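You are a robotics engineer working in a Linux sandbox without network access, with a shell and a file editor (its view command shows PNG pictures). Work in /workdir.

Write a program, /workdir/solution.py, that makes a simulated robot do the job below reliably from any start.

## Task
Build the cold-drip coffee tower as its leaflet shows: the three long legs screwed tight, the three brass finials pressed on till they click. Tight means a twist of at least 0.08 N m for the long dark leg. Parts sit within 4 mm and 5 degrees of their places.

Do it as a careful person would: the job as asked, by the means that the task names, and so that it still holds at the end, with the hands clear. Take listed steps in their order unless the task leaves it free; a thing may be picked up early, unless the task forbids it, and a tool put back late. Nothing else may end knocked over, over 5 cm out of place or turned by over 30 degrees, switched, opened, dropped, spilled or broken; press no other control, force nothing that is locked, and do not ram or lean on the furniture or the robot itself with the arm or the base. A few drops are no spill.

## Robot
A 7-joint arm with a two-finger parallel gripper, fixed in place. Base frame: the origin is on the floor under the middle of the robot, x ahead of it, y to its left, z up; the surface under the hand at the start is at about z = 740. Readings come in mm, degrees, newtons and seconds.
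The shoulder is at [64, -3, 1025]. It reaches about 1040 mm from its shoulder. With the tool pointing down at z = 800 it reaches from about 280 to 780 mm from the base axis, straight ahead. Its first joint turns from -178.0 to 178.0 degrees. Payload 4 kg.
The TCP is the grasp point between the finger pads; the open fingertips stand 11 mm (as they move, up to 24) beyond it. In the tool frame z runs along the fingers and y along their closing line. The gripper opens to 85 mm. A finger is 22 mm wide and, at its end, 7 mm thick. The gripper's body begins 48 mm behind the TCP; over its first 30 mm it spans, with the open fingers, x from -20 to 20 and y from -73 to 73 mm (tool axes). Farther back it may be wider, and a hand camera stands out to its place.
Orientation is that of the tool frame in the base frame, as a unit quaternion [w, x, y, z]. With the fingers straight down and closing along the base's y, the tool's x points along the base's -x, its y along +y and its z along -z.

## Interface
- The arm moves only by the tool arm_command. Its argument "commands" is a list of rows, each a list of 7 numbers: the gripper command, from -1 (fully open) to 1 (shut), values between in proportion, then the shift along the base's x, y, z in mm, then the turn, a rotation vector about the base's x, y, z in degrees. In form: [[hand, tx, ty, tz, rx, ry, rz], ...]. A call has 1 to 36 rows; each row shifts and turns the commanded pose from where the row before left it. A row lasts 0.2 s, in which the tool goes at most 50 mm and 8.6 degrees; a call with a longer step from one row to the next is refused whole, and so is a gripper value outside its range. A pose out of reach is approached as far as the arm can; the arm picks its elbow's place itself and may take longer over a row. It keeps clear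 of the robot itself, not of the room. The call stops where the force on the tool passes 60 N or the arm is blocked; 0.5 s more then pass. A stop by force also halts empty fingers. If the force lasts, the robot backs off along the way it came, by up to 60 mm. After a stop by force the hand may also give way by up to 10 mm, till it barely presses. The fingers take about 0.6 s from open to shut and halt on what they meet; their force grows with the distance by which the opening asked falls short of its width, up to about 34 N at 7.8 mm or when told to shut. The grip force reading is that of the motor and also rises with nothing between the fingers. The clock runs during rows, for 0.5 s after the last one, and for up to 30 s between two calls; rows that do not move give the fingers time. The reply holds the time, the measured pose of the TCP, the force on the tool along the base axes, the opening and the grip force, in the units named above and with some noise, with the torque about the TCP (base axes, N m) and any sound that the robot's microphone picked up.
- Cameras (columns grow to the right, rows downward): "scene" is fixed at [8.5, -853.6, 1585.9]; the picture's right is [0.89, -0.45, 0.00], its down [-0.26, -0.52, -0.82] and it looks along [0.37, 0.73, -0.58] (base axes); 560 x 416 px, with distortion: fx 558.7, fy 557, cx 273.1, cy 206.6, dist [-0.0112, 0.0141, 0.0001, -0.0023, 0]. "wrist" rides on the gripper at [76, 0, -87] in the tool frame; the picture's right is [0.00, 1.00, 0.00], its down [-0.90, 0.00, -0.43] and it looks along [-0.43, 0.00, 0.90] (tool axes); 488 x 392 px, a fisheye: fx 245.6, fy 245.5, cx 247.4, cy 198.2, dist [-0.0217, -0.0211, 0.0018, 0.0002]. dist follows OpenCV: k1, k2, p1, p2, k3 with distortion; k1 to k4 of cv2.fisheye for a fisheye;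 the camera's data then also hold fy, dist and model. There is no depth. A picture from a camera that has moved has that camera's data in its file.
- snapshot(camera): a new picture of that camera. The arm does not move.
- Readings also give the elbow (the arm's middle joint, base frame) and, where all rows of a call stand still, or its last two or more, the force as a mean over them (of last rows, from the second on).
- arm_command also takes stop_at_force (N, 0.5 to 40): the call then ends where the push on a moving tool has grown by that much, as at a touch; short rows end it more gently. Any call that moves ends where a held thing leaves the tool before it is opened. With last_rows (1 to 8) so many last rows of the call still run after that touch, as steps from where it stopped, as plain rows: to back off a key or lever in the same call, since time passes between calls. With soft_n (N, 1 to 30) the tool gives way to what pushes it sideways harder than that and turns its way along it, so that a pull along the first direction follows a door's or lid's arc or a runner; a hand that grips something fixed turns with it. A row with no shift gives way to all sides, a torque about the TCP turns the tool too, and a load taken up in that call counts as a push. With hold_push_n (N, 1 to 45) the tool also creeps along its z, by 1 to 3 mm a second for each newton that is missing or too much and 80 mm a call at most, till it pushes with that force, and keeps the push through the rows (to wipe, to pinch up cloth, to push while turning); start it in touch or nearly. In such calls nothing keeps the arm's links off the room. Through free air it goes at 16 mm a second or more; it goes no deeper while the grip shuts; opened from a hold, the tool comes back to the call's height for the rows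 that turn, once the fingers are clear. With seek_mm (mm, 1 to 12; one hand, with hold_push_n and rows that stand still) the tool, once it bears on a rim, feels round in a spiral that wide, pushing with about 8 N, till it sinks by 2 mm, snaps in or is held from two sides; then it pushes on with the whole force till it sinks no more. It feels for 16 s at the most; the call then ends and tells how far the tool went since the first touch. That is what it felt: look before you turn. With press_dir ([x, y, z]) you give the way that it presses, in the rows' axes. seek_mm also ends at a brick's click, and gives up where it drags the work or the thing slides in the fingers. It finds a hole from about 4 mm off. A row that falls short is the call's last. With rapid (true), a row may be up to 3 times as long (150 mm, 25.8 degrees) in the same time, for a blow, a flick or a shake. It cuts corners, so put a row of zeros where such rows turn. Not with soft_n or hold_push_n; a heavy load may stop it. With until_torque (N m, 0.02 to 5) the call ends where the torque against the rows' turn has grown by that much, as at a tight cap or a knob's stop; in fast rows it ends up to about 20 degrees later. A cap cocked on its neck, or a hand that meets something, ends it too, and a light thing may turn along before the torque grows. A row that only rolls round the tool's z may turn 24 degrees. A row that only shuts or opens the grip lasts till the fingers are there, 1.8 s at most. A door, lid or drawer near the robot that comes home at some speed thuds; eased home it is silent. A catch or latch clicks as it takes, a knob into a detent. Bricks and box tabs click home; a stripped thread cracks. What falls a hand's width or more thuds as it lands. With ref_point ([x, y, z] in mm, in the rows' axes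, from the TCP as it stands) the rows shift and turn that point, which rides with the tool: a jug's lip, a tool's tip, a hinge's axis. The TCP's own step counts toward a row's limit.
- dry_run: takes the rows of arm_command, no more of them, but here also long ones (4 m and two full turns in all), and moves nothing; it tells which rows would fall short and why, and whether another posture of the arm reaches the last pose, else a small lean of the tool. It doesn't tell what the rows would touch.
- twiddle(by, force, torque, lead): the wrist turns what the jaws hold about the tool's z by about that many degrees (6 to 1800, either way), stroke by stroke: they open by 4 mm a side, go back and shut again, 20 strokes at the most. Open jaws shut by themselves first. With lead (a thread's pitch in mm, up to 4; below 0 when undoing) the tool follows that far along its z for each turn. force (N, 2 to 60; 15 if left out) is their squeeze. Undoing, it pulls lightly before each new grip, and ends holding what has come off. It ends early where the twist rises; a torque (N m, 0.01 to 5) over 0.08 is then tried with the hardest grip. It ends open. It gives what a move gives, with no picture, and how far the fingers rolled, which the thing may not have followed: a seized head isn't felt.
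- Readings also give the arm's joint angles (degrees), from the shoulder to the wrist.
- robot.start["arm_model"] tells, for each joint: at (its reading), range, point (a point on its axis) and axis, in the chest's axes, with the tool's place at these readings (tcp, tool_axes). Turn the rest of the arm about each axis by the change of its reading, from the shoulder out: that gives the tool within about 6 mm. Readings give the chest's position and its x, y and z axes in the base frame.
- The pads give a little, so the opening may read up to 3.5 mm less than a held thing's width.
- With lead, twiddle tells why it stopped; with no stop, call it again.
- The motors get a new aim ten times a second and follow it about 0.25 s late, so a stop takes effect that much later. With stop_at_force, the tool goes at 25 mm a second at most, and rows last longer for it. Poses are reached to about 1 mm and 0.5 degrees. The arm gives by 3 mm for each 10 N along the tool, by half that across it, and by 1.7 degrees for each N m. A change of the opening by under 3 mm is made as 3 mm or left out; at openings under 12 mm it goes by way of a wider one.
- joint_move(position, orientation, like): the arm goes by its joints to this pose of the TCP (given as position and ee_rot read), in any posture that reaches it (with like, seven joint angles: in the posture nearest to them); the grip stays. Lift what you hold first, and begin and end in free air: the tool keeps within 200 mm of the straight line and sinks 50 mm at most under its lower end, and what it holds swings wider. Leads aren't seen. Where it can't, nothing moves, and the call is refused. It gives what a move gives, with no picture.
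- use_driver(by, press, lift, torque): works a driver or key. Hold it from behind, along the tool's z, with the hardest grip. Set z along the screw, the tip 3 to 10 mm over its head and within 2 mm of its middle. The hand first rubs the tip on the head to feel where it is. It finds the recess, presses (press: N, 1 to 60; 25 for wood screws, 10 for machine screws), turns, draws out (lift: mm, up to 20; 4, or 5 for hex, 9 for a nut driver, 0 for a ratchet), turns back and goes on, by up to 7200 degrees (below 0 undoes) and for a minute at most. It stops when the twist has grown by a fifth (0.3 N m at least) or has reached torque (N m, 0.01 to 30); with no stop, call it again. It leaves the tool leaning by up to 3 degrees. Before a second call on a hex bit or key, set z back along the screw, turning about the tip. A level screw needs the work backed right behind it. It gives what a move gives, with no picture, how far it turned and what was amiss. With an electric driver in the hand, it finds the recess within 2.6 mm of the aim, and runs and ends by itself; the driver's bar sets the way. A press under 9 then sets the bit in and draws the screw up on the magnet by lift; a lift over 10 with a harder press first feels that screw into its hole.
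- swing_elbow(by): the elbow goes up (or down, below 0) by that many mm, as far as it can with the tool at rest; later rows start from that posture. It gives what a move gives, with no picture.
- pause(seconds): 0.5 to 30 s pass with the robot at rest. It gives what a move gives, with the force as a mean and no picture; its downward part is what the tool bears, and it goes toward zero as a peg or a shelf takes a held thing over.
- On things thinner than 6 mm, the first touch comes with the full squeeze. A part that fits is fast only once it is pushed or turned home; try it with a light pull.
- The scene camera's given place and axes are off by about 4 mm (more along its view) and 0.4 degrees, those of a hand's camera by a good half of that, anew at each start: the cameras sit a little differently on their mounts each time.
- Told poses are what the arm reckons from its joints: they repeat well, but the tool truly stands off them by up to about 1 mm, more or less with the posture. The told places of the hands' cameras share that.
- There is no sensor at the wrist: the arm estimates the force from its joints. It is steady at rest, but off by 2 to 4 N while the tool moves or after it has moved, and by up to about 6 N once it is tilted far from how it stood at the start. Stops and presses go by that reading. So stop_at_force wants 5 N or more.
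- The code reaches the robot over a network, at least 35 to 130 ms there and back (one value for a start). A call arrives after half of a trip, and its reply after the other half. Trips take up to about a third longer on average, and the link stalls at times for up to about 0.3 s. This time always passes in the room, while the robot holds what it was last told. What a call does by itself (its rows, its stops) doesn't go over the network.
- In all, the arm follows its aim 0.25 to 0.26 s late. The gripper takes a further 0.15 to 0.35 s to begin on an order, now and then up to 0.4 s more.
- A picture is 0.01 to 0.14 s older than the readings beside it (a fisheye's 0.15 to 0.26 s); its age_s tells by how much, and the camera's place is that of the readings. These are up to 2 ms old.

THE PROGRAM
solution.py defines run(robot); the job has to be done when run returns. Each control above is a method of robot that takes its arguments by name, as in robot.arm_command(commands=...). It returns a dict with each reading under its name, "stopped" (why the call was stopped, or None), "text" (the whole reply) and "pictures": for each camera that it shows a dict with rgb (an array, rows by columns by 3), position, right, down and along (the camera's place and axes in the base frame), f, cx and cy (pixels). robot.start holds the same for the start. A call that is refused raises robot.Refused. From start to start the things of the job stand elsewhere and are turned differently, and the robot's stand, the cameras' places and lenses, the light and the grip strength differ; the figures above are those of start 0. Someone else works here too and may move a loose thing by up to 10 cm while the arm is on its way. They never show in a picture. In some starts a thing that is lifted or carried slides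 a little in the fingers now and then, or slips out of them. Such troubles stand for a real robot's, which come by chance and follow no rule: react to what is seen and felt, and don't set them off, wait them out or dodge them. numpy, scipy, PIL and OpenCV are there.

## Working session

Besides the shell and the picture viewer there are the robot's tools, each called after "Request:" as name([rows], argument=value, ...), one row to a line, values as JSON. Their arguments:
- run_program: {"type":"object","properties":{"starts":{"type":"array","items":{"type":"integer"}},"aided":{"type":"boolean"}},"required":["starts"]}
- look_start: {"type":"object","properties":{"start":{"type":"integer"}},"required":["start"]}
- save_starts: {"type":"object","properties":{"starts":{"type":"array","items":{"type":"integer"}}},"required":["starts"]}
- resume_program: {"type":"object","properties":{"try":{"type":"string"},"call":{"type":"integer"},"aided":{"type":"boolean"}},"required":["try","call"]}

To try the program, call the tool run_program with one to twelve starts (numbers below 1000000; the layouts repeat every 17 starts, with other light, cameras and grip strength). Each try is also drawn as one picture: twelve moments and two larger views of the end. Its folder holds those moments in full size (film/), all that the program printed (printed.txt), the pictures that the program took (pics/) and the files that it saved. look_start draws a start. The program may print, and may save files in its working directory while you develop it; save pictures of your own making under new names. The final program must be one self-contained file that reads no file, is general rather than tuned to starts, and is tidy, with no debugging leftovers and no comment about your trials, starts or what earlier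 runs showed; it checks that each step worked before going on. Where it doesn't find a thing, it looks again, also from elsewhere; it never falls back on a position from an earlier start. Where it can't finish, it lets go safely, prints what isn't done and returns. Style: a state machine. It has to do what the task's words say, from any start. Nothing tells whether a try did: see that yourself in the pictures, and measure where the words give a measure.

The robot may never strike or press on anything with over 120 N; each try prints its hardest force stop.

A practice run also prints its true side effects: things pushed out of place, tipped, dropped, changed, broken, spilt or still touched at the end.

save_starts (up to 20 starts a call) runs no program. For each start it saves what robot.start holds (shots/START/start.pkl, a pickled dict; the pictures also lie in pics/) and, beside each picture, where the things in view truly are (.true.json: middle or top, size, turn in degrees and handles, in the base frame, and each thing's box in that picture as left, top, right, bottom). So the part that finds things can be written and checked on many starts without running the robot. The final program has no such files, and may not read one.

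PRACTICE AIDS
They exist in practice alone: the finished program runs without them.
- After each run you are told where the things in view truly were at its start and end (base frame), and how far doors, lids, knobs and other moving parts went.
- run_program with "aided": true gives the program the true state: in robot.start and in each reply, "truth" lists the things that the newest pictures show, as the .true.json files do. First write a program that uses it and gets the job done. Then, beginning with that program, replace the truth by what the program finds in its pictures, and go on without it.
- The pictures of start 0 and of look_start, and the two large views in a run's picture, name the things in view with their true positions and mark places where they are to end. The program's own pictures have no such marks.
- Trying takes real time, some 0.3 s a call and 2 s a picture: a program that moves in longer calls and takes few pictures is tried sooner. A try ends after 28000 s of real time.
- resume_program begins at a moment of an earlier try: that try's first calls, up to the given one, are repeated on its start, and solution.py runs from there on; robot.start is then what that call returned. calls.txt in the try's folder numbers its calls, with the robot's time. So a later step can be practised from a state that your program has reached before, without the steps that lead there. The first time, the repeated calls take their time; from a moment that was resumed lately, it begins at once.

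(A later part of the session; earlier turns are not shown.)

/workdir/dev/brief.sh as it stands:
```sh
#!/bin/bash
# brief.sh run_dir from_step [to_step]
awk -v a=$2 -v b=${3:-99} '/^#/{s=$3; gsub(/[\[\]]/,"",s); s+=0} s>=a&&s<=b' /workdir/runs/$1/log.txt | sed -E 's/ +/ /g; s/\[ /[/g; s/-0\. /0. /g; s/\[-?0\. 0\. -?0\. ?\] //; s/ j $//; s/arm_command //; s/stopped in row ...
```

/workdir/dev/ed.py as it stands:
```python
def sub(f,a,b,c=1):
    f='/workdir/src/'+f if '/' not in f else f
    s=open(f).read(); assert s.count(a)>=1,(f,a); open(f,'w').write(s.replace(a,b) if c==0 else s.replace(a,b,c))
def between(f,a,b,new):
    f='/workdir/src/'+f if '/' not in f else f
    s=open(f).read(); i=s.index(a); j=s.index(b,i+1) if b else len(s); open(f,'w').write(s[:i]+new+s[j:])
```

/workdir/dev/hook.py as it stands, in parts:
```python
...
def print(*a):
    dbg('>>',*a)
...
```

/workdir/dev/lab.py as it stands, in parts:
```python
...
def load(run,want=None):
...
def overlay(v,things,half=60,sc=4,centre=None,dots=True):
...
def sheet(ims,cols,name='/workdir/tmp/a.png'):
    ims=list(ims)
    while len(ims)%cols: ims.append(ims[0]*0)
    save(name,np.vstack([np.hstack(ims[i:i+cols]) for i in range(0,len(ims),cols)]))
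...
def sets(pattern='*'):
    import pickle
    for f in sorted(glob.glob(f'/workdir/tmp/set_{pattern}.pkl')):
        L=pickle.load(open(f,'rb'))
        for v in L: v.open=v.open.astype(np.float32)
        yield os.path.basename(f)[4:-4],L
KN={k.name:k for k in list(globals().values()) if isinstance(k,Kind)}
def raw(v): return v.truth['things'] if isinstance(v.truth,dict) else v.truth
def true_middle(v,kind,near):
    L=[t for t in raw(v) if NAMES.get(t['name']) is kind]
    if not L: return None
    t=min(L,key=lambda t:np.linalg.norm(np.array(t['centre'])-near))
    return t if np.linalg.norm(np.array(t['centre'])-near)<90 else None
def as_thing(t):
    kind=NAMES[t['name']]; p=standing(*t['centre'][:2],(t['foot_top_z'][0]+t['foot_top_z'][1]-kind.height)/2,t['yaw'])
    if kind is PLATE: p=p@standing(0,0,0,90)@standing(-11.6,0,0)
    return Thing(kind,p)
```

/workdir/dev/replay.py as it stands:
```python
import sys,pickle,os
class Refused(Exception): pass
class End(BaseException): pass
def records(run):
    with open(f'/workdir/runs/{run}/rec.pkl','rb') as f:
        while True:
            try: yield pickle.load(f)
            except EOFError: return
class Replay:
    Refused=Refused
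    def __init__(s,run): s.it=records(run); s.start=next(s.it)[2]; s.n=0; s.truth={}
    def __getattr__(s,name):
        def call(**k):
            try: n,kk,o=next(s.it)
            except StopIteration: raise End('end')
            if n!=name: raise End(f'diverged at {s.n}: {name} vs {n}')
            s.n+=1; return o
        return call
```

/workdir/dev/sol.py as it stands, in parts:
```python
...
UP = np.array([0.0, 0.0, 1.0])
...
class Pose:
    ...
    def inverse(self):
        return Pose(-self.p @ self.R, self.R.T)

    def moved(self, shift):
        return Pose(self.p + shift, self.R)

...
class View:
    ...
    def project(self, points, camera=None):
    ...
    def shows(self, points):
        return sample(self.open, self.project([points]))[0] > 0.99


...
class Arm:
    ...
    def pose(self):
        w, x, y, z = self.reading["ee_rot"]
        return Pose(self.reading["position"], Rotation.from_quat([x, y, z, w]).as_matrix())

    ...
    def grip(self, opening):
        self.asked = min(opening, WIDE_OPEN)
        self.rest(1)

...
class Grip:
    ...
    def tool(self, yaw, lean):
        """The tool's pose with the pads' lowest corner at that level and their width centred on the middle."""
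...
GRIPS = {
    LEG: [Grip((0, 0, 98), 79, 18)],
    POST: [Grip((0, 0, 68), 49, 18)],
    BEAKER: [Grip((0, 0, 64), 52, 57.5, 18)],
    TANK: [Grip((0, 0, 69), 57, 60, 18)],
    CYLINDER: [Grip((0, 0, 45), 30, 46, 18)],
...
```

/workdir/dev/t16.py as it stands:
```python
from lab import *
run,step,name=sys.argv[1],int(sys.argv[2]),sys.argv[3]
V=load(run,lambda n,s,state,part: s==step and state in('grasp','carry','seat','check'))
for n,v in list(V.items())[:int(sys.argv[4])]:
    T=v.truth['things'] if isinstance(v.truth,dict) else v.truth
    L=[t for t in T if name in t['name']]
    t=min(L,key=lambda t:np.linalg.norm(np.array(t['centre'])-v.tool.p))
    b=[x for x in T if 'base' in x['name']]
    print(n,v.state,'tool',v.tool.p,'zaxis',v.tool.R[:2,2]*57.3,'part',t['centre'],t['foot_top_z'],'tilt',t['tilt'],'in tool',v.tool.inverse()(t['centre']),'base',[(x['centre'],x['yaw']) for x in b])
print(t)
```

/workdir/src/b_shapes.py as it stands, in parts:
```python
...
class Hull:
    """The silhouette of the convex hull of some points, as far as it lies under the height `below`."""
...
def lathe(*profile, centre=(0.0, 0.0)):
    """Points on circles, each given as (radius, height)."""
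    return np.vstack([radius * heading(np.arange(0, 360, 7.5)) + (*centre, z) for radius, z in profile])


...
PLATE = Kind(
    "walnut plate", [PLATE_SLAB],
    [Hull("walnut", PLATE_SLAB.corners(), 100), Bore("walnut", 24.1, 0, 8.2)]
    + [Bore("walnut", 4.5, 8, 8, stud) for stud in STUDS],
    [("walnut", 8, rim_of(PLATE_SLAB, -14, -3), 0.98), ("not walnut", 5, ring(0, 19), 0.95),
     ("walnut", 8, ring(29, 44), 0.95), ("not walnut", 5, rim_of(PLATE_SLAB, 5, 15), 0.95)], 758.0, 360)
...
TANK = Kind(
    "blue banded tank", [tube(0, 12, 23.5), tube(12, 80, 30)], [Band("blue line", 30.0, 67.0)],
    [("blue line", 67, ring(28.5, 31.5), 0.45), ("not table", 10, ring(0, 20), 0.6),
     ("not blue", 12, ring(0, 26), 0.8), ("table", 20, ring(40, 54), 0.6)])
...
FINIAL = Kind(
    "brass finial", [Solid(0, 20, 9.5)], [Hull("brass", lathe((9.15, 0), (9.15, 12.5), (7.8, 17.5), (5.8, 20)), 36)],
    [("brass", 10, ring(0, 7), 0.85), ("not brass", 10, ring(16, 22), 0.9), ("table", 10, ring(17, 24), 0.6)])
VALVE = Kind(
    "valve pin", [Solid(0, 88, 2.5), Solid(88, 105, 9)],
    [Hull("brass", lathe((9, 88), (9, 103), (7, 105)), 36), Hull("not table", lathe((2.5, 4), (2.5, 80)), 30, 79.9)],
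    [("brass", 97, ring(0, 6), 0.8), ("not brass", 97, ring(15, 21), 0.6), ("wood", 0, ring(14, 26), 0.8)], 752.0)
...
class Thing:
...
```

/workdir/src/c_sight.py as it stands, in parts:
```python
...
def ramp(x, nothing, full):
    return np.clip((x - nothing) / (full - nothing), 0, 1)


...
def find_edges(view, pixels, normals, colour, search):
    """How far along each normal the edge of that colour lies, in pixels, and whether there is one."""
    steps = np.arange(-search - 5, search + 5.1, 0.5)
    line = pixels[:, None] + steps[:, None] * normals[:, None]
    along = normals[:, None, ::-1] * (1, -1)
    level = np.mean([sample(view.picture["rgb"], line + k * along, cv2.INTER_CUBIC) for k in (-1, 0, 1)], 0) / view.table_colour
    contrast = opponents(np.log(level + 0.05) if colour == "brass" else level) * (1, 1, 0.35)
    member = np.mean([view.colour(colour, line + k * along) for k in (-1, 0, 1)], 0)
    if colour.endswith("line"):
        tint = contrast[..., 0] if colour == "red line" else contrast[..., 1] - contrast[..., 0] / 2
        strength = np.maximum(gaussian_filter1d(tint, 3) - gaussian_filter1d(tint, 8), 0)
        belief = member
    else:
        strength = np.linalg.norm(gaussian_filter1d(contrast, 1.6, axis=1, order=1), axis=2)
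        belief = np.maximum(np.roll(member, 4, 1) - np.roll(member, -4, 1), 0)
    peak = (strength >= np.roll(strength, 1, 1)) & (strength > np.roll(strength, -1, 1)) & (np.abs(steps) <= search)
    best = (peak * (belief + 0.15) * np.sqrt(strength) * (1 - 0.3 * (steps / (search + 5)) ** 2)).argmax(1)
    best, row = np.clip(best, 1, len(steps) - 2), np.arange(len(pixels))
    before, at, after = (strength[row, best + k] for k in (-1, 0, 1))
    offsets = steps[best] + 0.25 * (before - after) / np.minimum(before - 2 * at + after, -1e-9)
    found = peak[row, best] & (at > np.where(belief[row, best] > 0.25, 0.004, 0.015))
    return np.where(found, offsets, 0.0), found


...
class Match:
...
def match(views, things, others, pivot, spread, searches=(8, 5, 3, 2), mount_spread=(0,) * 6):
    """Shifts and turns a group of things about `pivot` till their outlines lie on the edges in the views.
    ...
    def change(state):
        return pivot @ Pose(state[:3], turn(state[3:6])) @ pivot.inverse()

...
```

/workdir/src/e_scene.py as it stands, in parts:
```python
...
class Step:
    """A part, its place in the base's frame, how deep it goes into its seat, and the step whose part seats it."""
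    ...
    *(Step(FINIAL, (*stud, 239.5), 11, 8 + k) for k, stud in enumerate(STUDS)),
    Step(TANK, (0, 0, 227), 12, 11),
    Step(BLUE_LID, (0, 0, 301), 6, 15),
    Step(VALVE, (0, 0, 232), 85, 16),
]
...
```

View /workdir/tmp/a.png

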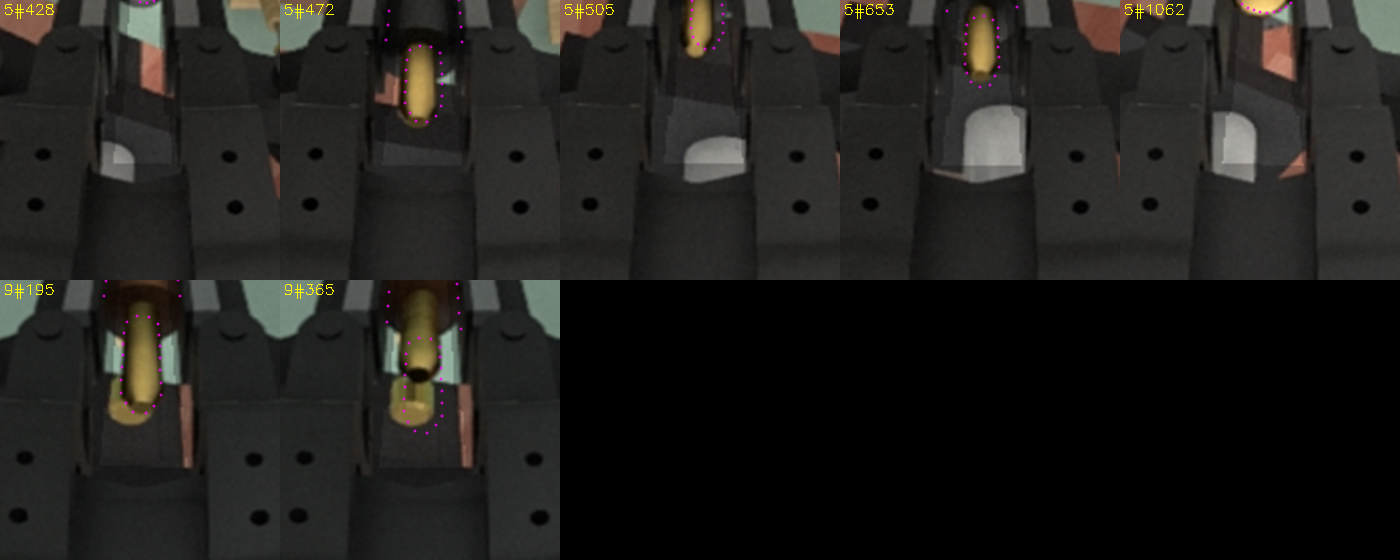

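```bash
cd /workdir/dev; python3 - <<'EOF'
from ed import *
sub('c_sight.py','if colour == "brass" else level','if colour == "shiny brass" else level')
sub('c_sight.py','''    "wood":''','''    "shiny brass": lambda r, b, v: ramp(b, -0.03, -0.1) * ramp(r, 0.42, 0.33),
    "wood":''')
sub('b_shapes.py','[Hull("brass", lathe((9.15, 0)','[Hull("shiny brass", lathe((9.15, 0)')
sub('e_scene.py','(0, 0, 227)','(0, 0, 223)'); sub('e_scene.py','(0, 0, 301)','(0, 0, 297)'); sub('e_scene.py','Step(VALVE, (0, 0, 232), 85','Step(VALVE, (0, 0, 224.5), 88')
sub('e_scene.py','Step(TANK, (0, 0, 223), 12','Step(TANK, (0, 0, 223), 16')
EOF
cd ..; dev/build.sh none; cd dev; cat > t18.py <<'EOF'
from lab import *
def estimate(view,part,grip,tool):
    pivot=Pose(part.pose(grip.middle),tool.R); out=[]
    room=part.kind.height-grip.lowest
    for slide in np.arange(-2.5,min(room,33),2.5):
        th=Thing(part.kind,part.pose.moved(-slide*UP))
        r=match([view],[th],[],pivot,(1,0.3,1.5,0,1,float(bool(part.kind.turns))),(4,3,2))
        P=r.change@th.pose
        out.append((r.met-0.5*r.shown,r.met,r.shown,(part.pose.p-P.p)[2],slide))
    return out
for run,L in sets(sys.argv[1]):
    s=run+':'; hold=None
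    for i,v in enumerate(L):
        kind=KN.get(v.part)
        if v.state=='grasp' and i+1<len(L) and L[i+1].state=='carry':
            t=true_middle(v,kind,v.tool.p); hold=t and v.tool.inverse()@as_thing(t).pose; c0=t and v.tool.inverse()(t['centre'])
            if hold and kind is not PLATE: hold=hold.moved((0,-hold(GRIPS[kind][0].middle)[1],0))
        if v.state=='carry' and hold is not None and kind is not PLATE:
            t=true_middle(v,kind,v.tool.p)
            if not t: continue
            part=Thing(kind,v.tool@hold); true=(v.tool(c0)-t['centre'])[2]
            if abs(true)>40: continue
            o=estimate(v,part,GRIPS[kind][0],v.tool); b=max(o); o0=o[1]
            rival=max([x for x in o if abs(x[3]-b[3])>3],default=(-99,))
            if abs(b[3]-true)>1.5 or abs(true)>2 or b[0]-rival[0]<3 or b[1]<.65*b[2]: s+=f'\n   #{v.n} {kind.name[:10]} true {true:.1f} best {b[3]:.1f} {b[1]}/{b[2]} margin {b[0]-rival[0]:.0f} zero {o0[3]:.1f} {o0[1]}/{o0[2]}'
            else: s+=f' {b[3]-true:.1f}'
    print(s,flush=True)
EOF
export OMP_NUM_THREADS=1; python3 t18.py '017_start[014]' > ../tmp/p1.txt & python3 t18.py '01[67]_start[23589]' > ../tmp/p2.txt; wait; cat ../tmp/p1.txt ../tmp/p2.txt
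```

```text
017_start0:
   #76 long leg true 0.6 best -1.1 36/45 margin 2 zero -1.1 36/45
   #223 long leg true 1.0 best 11.0 34/47 margin 0 zero -0.5 33/45 -0.5 -0.9
   #595 green flan true 0.1 best -1.8 41/42 margin 11 zero -0.9 40/42 -1.5
   #679 short post true 0.1 best 3.1 24/36 margin 2 zero -0.5 21/35
   #724 short post true 0.1 best 2.2 24/36 margin 0 zero -0.4 22/35
   #774 short post true -0.5 best 1.7 28/35 margin 2 zero -0.6 28/35 1.4
   #978 brass fini true -0.6 best 1.1 16/16 margin 9 zero 0.6 16/16 -0.8
   #1131 blue lid true 0.2 best -1.3 43/54 margin 24 zero -1.9 43/54 -0.6
017_start1: -0.2
   #124 long leg true 0.6 best 2.1 36/47 margin 2 zero -1.3 34/46 -0.9
   #308 red funnel true 1.3 best -1.1 36/56 margin 21 zero -0.6 36/57
   #383 green flan true -0.0 best -0.6 26/41 margin 4 zero -0.6 26/41
   #415 filter dis true 0.2 best -2.1 44/48 margin 2 zero -2.1 44/48 0.4 -0.9
   #541 short post true 0.3 best 1.5 26/36 margin 0 zero 0.6 26/36 -1.4
   #729 brass fini true 0.9 best -1.4 16/16 margin 9 zero -1.4 16/16 0.2
   #827 blue lid true 0.1 best -2.0 41/55 margin 26 zero -2.0 41/55
   #879 valve pin true 0.6 best 0.7 30/41 margin 0 zero -0.8 29/40
017_start4: -1.1
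   #137 long leg true 0.6 best -0.6 34/45 margin 1 zero -0.6 34/45 0.4 -1.3 0.3
   #435 filter dis true -1.0 best -2.2 33/39 margin 2 zero -0.8 33/40 -0.6
   #504 short post true -0.6 best 1.8 28/36 margin 2 zero -0.8 26/35
   #555 short post true 0.6 best -0.3 29/35 margin 2 zero -0.3 29/35 0.6 -0.3 0.3
   #832 blue lid true 0.7 best -0.9 44/57 margin 26 zero -0.9 44/57
   #874 valve pin true 0.7 best 1.5 39/41 margin 2 zero -0.6 38/41
016_start2:
   #82 long leg true -0.0 best -1.6 41/45 margin 4 zero -1.0 40/45
   #134 long leg true 0.2 best 3.5 35/45 margin 0 zero 0.0 35/45 0.7 -1.3 -0.4
   #403 filter dis true 0.4 best 2.7 47/53 margin 2 zero -2.0 45/52
016_start3:
   #140 long leg true -0.2 best -0.9 40/45 margin 2 zero -0.9 40/45 0.8 0.2 -0.4 0.8
   #503 filter dis true -0.6 best -2.6 46/47 margin 4 zero -1.5 45/48
016_start5:
   #82 long leg true 0.7 best 2.3 39/45 margin 1 zero -0.5 39/45
   #159 long leg true 7.2 best 8.3 41/49 margin 5 zero -0.5 33/47
017_start5:
   #82 long leg true 1.3 best -1.3 37/45 margin 1 zero -0.0 36/45
   #141 long leg true 0.7 best 3.1 34/47 margin 0 zero -1.3 33/45 -1.5 -1.4 -0.2
   #428 filter dis true -0.0 best -1.5 48/51 margin 4 zero -1.5 48/51
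   #472 short post true -0.3 best 1.5 23/36 margin 2 zero 0.2 22/36
   #505 short post true 22.4 best 30.8 24/46 margin 2 zero 0.8 12/36
   #653 short post true 13.6 best 21.0 30/43 margin 0 zero -0.5 17/37 -1.4 0.2
   #927 brass fini true -0.1 best -2.1 12/15 margin 4 zero -1.3 11/15
   #982 blue bande true -0.1 best -1.7 40/41 margin 26 zero -1.1 39/41
   #1028 blue lid true 0.3 best -2.6 39/54 margin 22 zero -2.0 38/54 0.3
017_start8: -0.3
   #159 long leg true -0.0 best -2.0 36/46 margin 2 zero 0.6 31/46 -0.8
   #320 red funnel true 0.6 best -1.7 52/54 margin 124 zero -1.7 52/54 0.1
   #477 filter dis true -0.2 best -2.2 47/49 margin 2 zero -1.1 46/49
   #523 short post true -0.0 best 1.6 29/36 margin 0 zero 0.6 27/36 0.6
   #615 short post true 0.5 best 3.0 28/37 margin 2 zero -0.2 25/36 0.5 -0.1 -1.0
017_start9:
   #124 long leg true -0.0 best 4.1 34/44 margin 7 zero 1.2 31/43
   #195 long leg true 10.0 best 8.9 40/48 margin 2 zero 1.9 33/46
   #365 long leg true 10.8 best 12.4 14/50 margin 0 zero 0.0 4/45
   #371 long leg true 10.1 best 19.2 14/50 margin 5 zero -0.7 3/44
```

```bash
cd /workdir; W=120 dev/brief.sh 017_start8 11 11 | grep -v 'hold_push' | sed -n '4,19p;30,50p'; cd dev; python3 t16.py 017_start8 11 plate 6 | cut -c1-200; cd ..; W=120 dev/brief.sh 017_start0 15 15 | grep -v 'hold_push' | sed -n '4,30p'; W=150 dev/brief.sh 017_start8 16 16 | head -14
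```

```text
#638 t=1342 [11] grasp walnut plate [701.2 120. 894.7]
 match walnut plate 1 v 1 [0. -0.2 0. ] 120/148 -> [698.2 118.7 758. ]
 match walnut plate 1 v 1 [0.5 -1. 0. ] [0. 0. 0.4] 64/116 -> [699.2 118.6 758. ]
 match walnut plate 1 v 1 [0.5 -1. 0. ] [0. 0. 0.4] 64/116 -> [699.2 118.6 758. ]
#658 t=1365 [11] carry walnut plate [665.6 82.8 775.3] j [12 56 10 68 -9 57 -45]
 match walnut plate 1 v 1 [1.2 0. -3.4] [0. 0.7 0.8] 75/116 -> [696.9 -48. 1063.1]
 match walnut plate 1 v 1 [1.2 0. -3.4] [0. 0.7 0.8] 75/116 -> [696.9 -48. 1063.1]
 match short post 11 v 1 [-0.3 -0.7 0. ] [0. 0. -0.1] 247/279 -> [597.7 -96.6 886. ]
 match walnut plate 1 v 1 [1.3 0. -3.2] [0. 0.2 0.5] 73/114 -> [582.2 -167.2 1018. ]
 match walnut plate 1 v 1 [1.3 0. -3.2] [0. 0.2 0.5] 76/114 -> [582.2 -167.1 1018. ]
 match walnut plate 1 v 1 [1.8 0. -3.1] 65/113 -> [582.3 -167.2 1018. ]
#665 t=1381 [11] seat walnut plate [547.3 -200.4 1032. ] j [-16 31 12 68 -6 82 -18]
 #670 {'stop_at_force': 7.0} [545.4, -198.7, 988.3] F [-0.1, -1.3, 1.8] o 51.7 ["row 23: touch 
 match walnut plate 1 v 1 [1.2 0. 0.2] [0. -1.5 -0.8] 60/100 -> [580.5 -165.6 974. ]
 match walnut plate 1 v 1 [1.2 0. 0.2] [0. -1.6 -0.8] 59/99 -> [580.5 -165.6 974. ]
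 #684 {'stop_at_force': 7.0} [546.6, -198.2, 997.7] F [-0.6, 0.0, -2.0] o 52.1 ["row 14: touch 
 match walnut plate 1 v 1 [1.3 0. -3.5] [0. -2.9 -0.5] 57/99 -> [580.6 -166.5 977.7]
 #728 {'stop_at_force': 7.0} [545.1, -200.1, 987.9] F [0.2, -1.2, 0.5] o 51.7 ["row 25: touch 
 match walnut plate 1 v 1 [0.7 0. -0.9] [0. -0.6 -0.3] 56/103 -> [580.4 -167.7 974.9]
 match walnut plate 1 v 1 [0.7 0. -1. ] [0. -0.5 -0.3] 53/103 -> [580.4 -167.7 975.1]
 #742 {'stop_at_force': 7.0} [545.7, -199.5, 988.0] F [-1.4, -0.8, 0.9] o 51.7 ["row 23: touch 
 match walnut plate 1 v 1 [0.8 0. -1.7] [0. -0.2 -0.4] 57/104 -> [580.8 -167.2 975.3]
 match walnut plate 1 v 1 [0.8 0. -4.4] [0. -2.5 -0.3] 56/100 -> [580.7 -167.1 978.1]
 #750 {'stop_at_force': 7.0} [546.8, -197.8, 988.1] F [0.5, -0.2, -0.3] o 51.7 ["row 24: touch 
 match walnut plate 1 v 1 [0.9 0. -1.7] [0. -0.4 -0.4] 55/101 -> [583. -165.2 975.9]
 match walnut plate 1 v 1 [0.9 0. -1.7] [0. -0.4 -0.4] 56/102 -> [583. -165.2 975.9]
 #764 {'stop_at_force': 7.0} [544.8, -196.7, 988.1] F [-1.5, -1.1, 0.3] o 51.7 ["row 25: touch 
 match walnut plate 1 v 1 [2. 0. -2.] [0. -0.7 -1. ] 45/99 -> [581. -164.9 976.4]
 match walnut plate 1 v 1 [2. 0. -3.4] [0. -3.2 -1. ] 59/97 -> [580.9 -164.8 977.8]
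 #778 {'stop_at_force': 7.0} [543.1, -198.3, 988.1] F [1.0, -1.9, 0.8] o 51.7 ["row 24: touch 
 match walnut plate 1 v 1 [0.1 0. -1.5] [0. -0.1 0.1] 53/98 -> [578.7 -164.9 975.8]
 match walnut plate 1 v 1 [2.1 0. -3.4] [0. -2.8 -1. ] 59/95 -> [579.3 -165.6 977.7]
 #786 {'stop_at_force': 7.0} [542.8, -199.6, 991.2] F [0.1, -1.8, -0.2] o 52.1 ["row 22: touch 
 match walnut plate 1 v 1 [1. 0. -3.8] [0. -0.5 -0.6] 46/103 -> [579.1 -167.3 977.7]
 match walnut plate 1 v 1 [1.3 0. -14.3] [0. -5.9 -0.6] 48/91 -> [578.8 -167.3 988.3]
 #800 {'stop_at_force': 7.0} [545.2, -201.4, 988.7] F [0.2, -2.9, 0.6] o 52.1 ["row 23: touch 
#801 t=1579 [11] release walnut plate [546.3 -201.5 985.8]
642 grasp tool [665.8  83.9 802.1] zaxis [-0.04 -0.11] part [706.0, 111.0, 762.0] [758.0, 766.0] tilt 0 in tool [ 11.13 -47.25  40.02] base []
658 grasp tool [665.6  82.8 775.3] zaxis [-0.08 -0.21] part [707.0, 111.0, 762.0] [758.0, 766.0] tilt 0 in tool [ 11.18 -48.87  13.13] base []
662 carry tool [ 662.5  -81.6 1077.2] zaxis [-0.28 -0.38] part [705.0, -54.0, 1064.0] [1060.0, 1068.0] tilt 0 in tool [ 11.34 -49.49  12.81] base []
665 carry tool [ 547.3 -200.4 1032. ] zaxis [-0.11  0.04] part [590.0, -174.0, 1019.0] [1014.0, 1024.0] tilt 0 in tool [ 11.53 -48.88  12.94] base []
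674 seat tool [ 545.2 -198.5  988.2] zaxis [ 0.17 -0.19] part [588.0, -172.0, 975.0] [971.0, 980.0] tilt 0 in tool [ 11.53 -48.99  13.24] base []
688 seat tool [ 546.6 -199.   988. ] zaxis [ 0.89 -0.25] part [590.0, -172.0, 977.0] [968.0, 986.0] tilt 3 in tool [ 11.41 -49.7   11.56] base []
{'name': 'walnut plate', 'centre': [590.0, -172.0, 977.0], 'size': [150.0, 123.0, 8.0], 'yaw': -136.0, 'tilt': 3, 'foot_top_z': [968.0, 986.0]}
#1016 t=1897 [15] grasp blue banded tank [573.9 351.6 947. ]
 match blue banded 1 v 1 [0.3 0.2 0. ] 56/60 -> [560.5 341.4 740. ]
 match blue banded 1 v 1 [0.2 0. 0. ] 19/42 -> [560.7 341.4 740. ]
 match blue banded 1 v 1 [0.2 0. 0. ] 19/42 -> [560.7 341.4 740. ]
#1034 t=1918 [15] carry blue banded tank [560.7 341.4 815.8] j [40 52 12 68 -11 61 3]
 match blue banded 1 v 1 [0.4 0. -0.5] [0. -2.5 0. ] 41/42 -> [471.8 141.6 1004.2]
 match blue banded 1 v 1 [0. -3.1 0. ] 38/42 -> [470.8 141.4 1003.7]
 match brass finial 13 v 1 [0.1 0.4 0. ] [0. 0. -0.1] 158/195 -> [439.1 203.6 979.5]
#1038 t=1928 [15] seat blue banded tank [474.3 142.3 1079.4] j [32 18 19 80 -6 83 1]
 #1047 {'stop_at_force': 7.0} [474.6, 142.0, 1053.5] F [1.6, -1.1, 0.5] o 60.1 ["row 9: touch 
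 match blue banded 1 v 1 [0.3 0. -1. ] [0. 2.6 0. ] 41/42 -> [478.4 142.9 978.6]
 match blue banded 1 v 1 [0. 1.5 0. ] 40/42 -> [476.9 142.6 977.5]
 #1055 {'stop_at_force': 7.0} [475.2, 141.8, 1053.5] F [1.0, -0.7, -0.1] o 60.1 ["row 9: touch 
 match blue banded 1 v 1 [-0.1 0. -1. ] [0. 2.5 0. ] 42/42 -> [479. 142.5 978. ]
 match blue banded 1 v 1 [0. 0.8 0. ] 27/42 -> [477.1 142.1 976.9]
 #1067 {'stop_at_force': 7.0} [475.4, 143.2, 1053.3] F [0.6, -1.1, 0.3] o 60.1 ["row 10: touch 
 match blue banded 1 v 1 [-0.2 0. -1.5] [0. 5.4 0. ] 41/42 -> [481.9 145. 978.4]
 match blue banded 1 v 1 [0. 2.1 0. ] 21/42 -> [478.3 144.1 976.6]
 #1081 {'stop_at_force': 7.0} [473.3, 143.3, 1051.9] F [0.5, -2.2, -0.5] o 60.1 ["row 11: touch 
 match blue banded 1 v 1 [-0.5 0. -2.1] [0. 6.3 0. ] 38/40 -> [480.3 144.4 978.1]
 match blue banded 1 v 1 [0. 0. -2.8] [0. 6.9 0. ] 38/40 -> [481.5 144.7 978.9]
 #1090 {'stop_at_force': 7.0} [474.5, 142.2, 1037.9] F [1.4, -0.1, -0.2] o 60.1 ["row 22: touch 
#1090 t=1993 [15] release blue banded tank [474.5 142.2 1037.9]
#1092 t=1995 [15] check blue banded tank [473.8 141.7 1038.2]
 match brass finial 13 v 2 [-1.5 0.1 0. ] [0. 0. 0.4] 333/487 -> [437.5 203.7 979.5]
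 match blue banded 1 v 2 [0.2 0.5 -1.2] [0.9 -1.1 0. ] 113/120 -> [473.8 142.8 965.8]
 true-est [-1.1 -0.2 -4. ] z [963.0, 1043.0] tilt 0
#1066 t=1991 [16] prepare blue lid [568.7 -171.1 1124.7]
 match blue lid 1 v 1 [0.4 0.1 0. ] 71/72 -> [256.7 -405.5 740. ]
 plan grip (0, 0, 12) yaw -60 lean 0 spin -270 0.8s
#1071 t=2004 [16] grasp blue lid [258.6 -409.5 884. ]
 match blue lid 1 v 1 [-0.3 0.7 0. ] 59/72 -> [256.4 -404.8 740. ]
 match blue lid 1 v 1 [-0.8 -0.3 0. ] 36/56 -> [255.9 -404.1 740. ]
 match blue lid 1 v 1 [-0.6 -0.3 0. ] 36/56 -> [256. -404.3 740. ]
#1082 t=2017 [16] carry blue lid [256.1 -405.1 766.2] j [-55 42 14 106 -17 34 19]
 #1084 {} [433.1, -328.9, 882.1] F [0.7, -1.3, -0.1] o 54.7 ['row 20: the held thing left the tool 
>> trouble with part 17: the arm was stopped on its way: row 20: the held thing left the tool; the commanded pose is now the measured one
#1084 t=2024 [16] recover blue lid [433.1 -328.9 882.1]
#1087 t=2028 [16] search blue lid [432.6 -328.9 932.1]
>> trouble with part 17: there is no place to look from
#1088 t=2030 [16] recover blue lid [432.6 -328.8 932.1]
```

```bash
cd /workdir/dev; cat > t19.py <<'EOF'
from lab import *
ims=[]
def show(run,name,cond,count,half,sc,want=None):
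    V=load(run,want or (lambda n,s,state,part: state in('search','survey','prepare') and n>60)); C=[]
    for n,v in V.items():
        for t in raw(v):
            if name in t['name'] and cond(t):
                c=np.array(t['centre'])
                if v.shows([c])[0]: C.append((np.linalg.norm(v.camera.p-c),n,v,t))
    C.sort(key=lambda c:c[:2]); last=None; k=0
    for d,n,v,t in C:
        if last is not None and np.linalg.norm(last-v.camera.p)<20: continue
        last=v.camera.p; ims.append(overlay(v,[],half,sc,centre=v.project(np.array(t['centre'],float)))); print(run,n,round(d),t); k+=1
        if k==count: break
show('016_start9','beaker',lambda t:t['tilt']>30,3,45,3,lambda n,*a:395<n<520)
show('017_start9','finial',lambda t:t['tilt']>30,3,27,5,lambda n,*a:n<200)
show('016_start5','leg',lambda t:t['tilt']>30,2,90,1.5,lambda n,*a:320<n<460)
show('017_start9','leg',lambda t:t['tilt']>30,2,90,1.5,lambda n,*a:380<n)
sheet(ims,5)
EOF
python3 t19.py; ls ../runs/017_start8/film
```

```text
016_start9 402 317 {'name': 'red banded beaker', 'centre': [506.0, 187.0, 769.0], 'size': [58.0, 58.0, 75.0], 'yaw': -135.0, 'tilt': 90, 'foot_top_z': [734.0, 804.0]}
016_start9 405 348 {'name': 'red banded beaker', 'centre': [506.0, 187.0, 769.0], 'size': [58.0, 58.0, 75.0], 'yaw': -135.0, 'tilt': 90, 'foot_top_z': [734.0, 804.0]}
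016_start9 408 380 {'name': 'red banded beaker', 'centre': [506.0, 187.0, 769.0], 'size': [58.0, 58.0, 75.0], 'yaw': -135.0, 'tilt': 90, 'foot_top_z': [734.0, 804.0]}
017_start9 120 227 {'name': 'brass finial', 'centre': [672.0, 91.0, 749.0], 'size': [19.0, 19.0, 20.0], 'yaw': 84.0, 'tilt': 89, 'foot_top_z': [740.0, 759.0]}
017_start9 191 231 {'name': 'brass finial', 'centre': [672.0, 91.0, 749.0], 'size': [19.0, 19.0, 20.0], 'yaw': 84.0, 'tilt': 89, 'foot_top_z': [740.0, 759.0]}
017_start9 195 247 {'name': 'brass finial', 'centre': [672.0, 91.0, 749.0], 'size': [19.0, 19.0, 20.0], 'yaw': 84.0, 'tilt': 89, 'foot_top_z': [740.0, 759.0]}
016_start5 361 245 {'name': 'long dark leg', 'centre': [537.0, 66.0, 767.0], 'size': [18.0, 18.0, 141.0], 'yaw': -167.0, 'tilt': 96, 'foot_top_z': [748.0, 786.0]}
016_start5 399 314 {'name': 'long dark leg', 'centre': [537.0, 66.0, 767.0], 'size': [18.0, 18.0, 141.0], 'yaw': -167.0, 'tilt': 96, 'foot_top_z': [748.0, 786.0]}
017_start9 390 369 {'name': 'long dark leg', 'centre': [583.0, 1.0, 754.0], 'size': [18.0, 18.0, 141.0], 'yaw': -104.0, 'tilt': 86, 'foot_top_z': [737.0, 770.0]}
017_start9 393 376 {'name': 'long dark leg', 'centre': [583.0, 1.0, 754.0], 'size': [18.0, 18.0, 141.0], 'yaw': -104.0, 'tilt': 86, 'foot_top_z': [737.0, 770.0]}
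00_0s.png
01_39s.png
02_97s.png
03_168s.png
04_328s.png
05_523s.png
06_665s.png
07_921s.png
08_1260s.png
09_1558s.png
10_1825s.png
11_2062s.png
```

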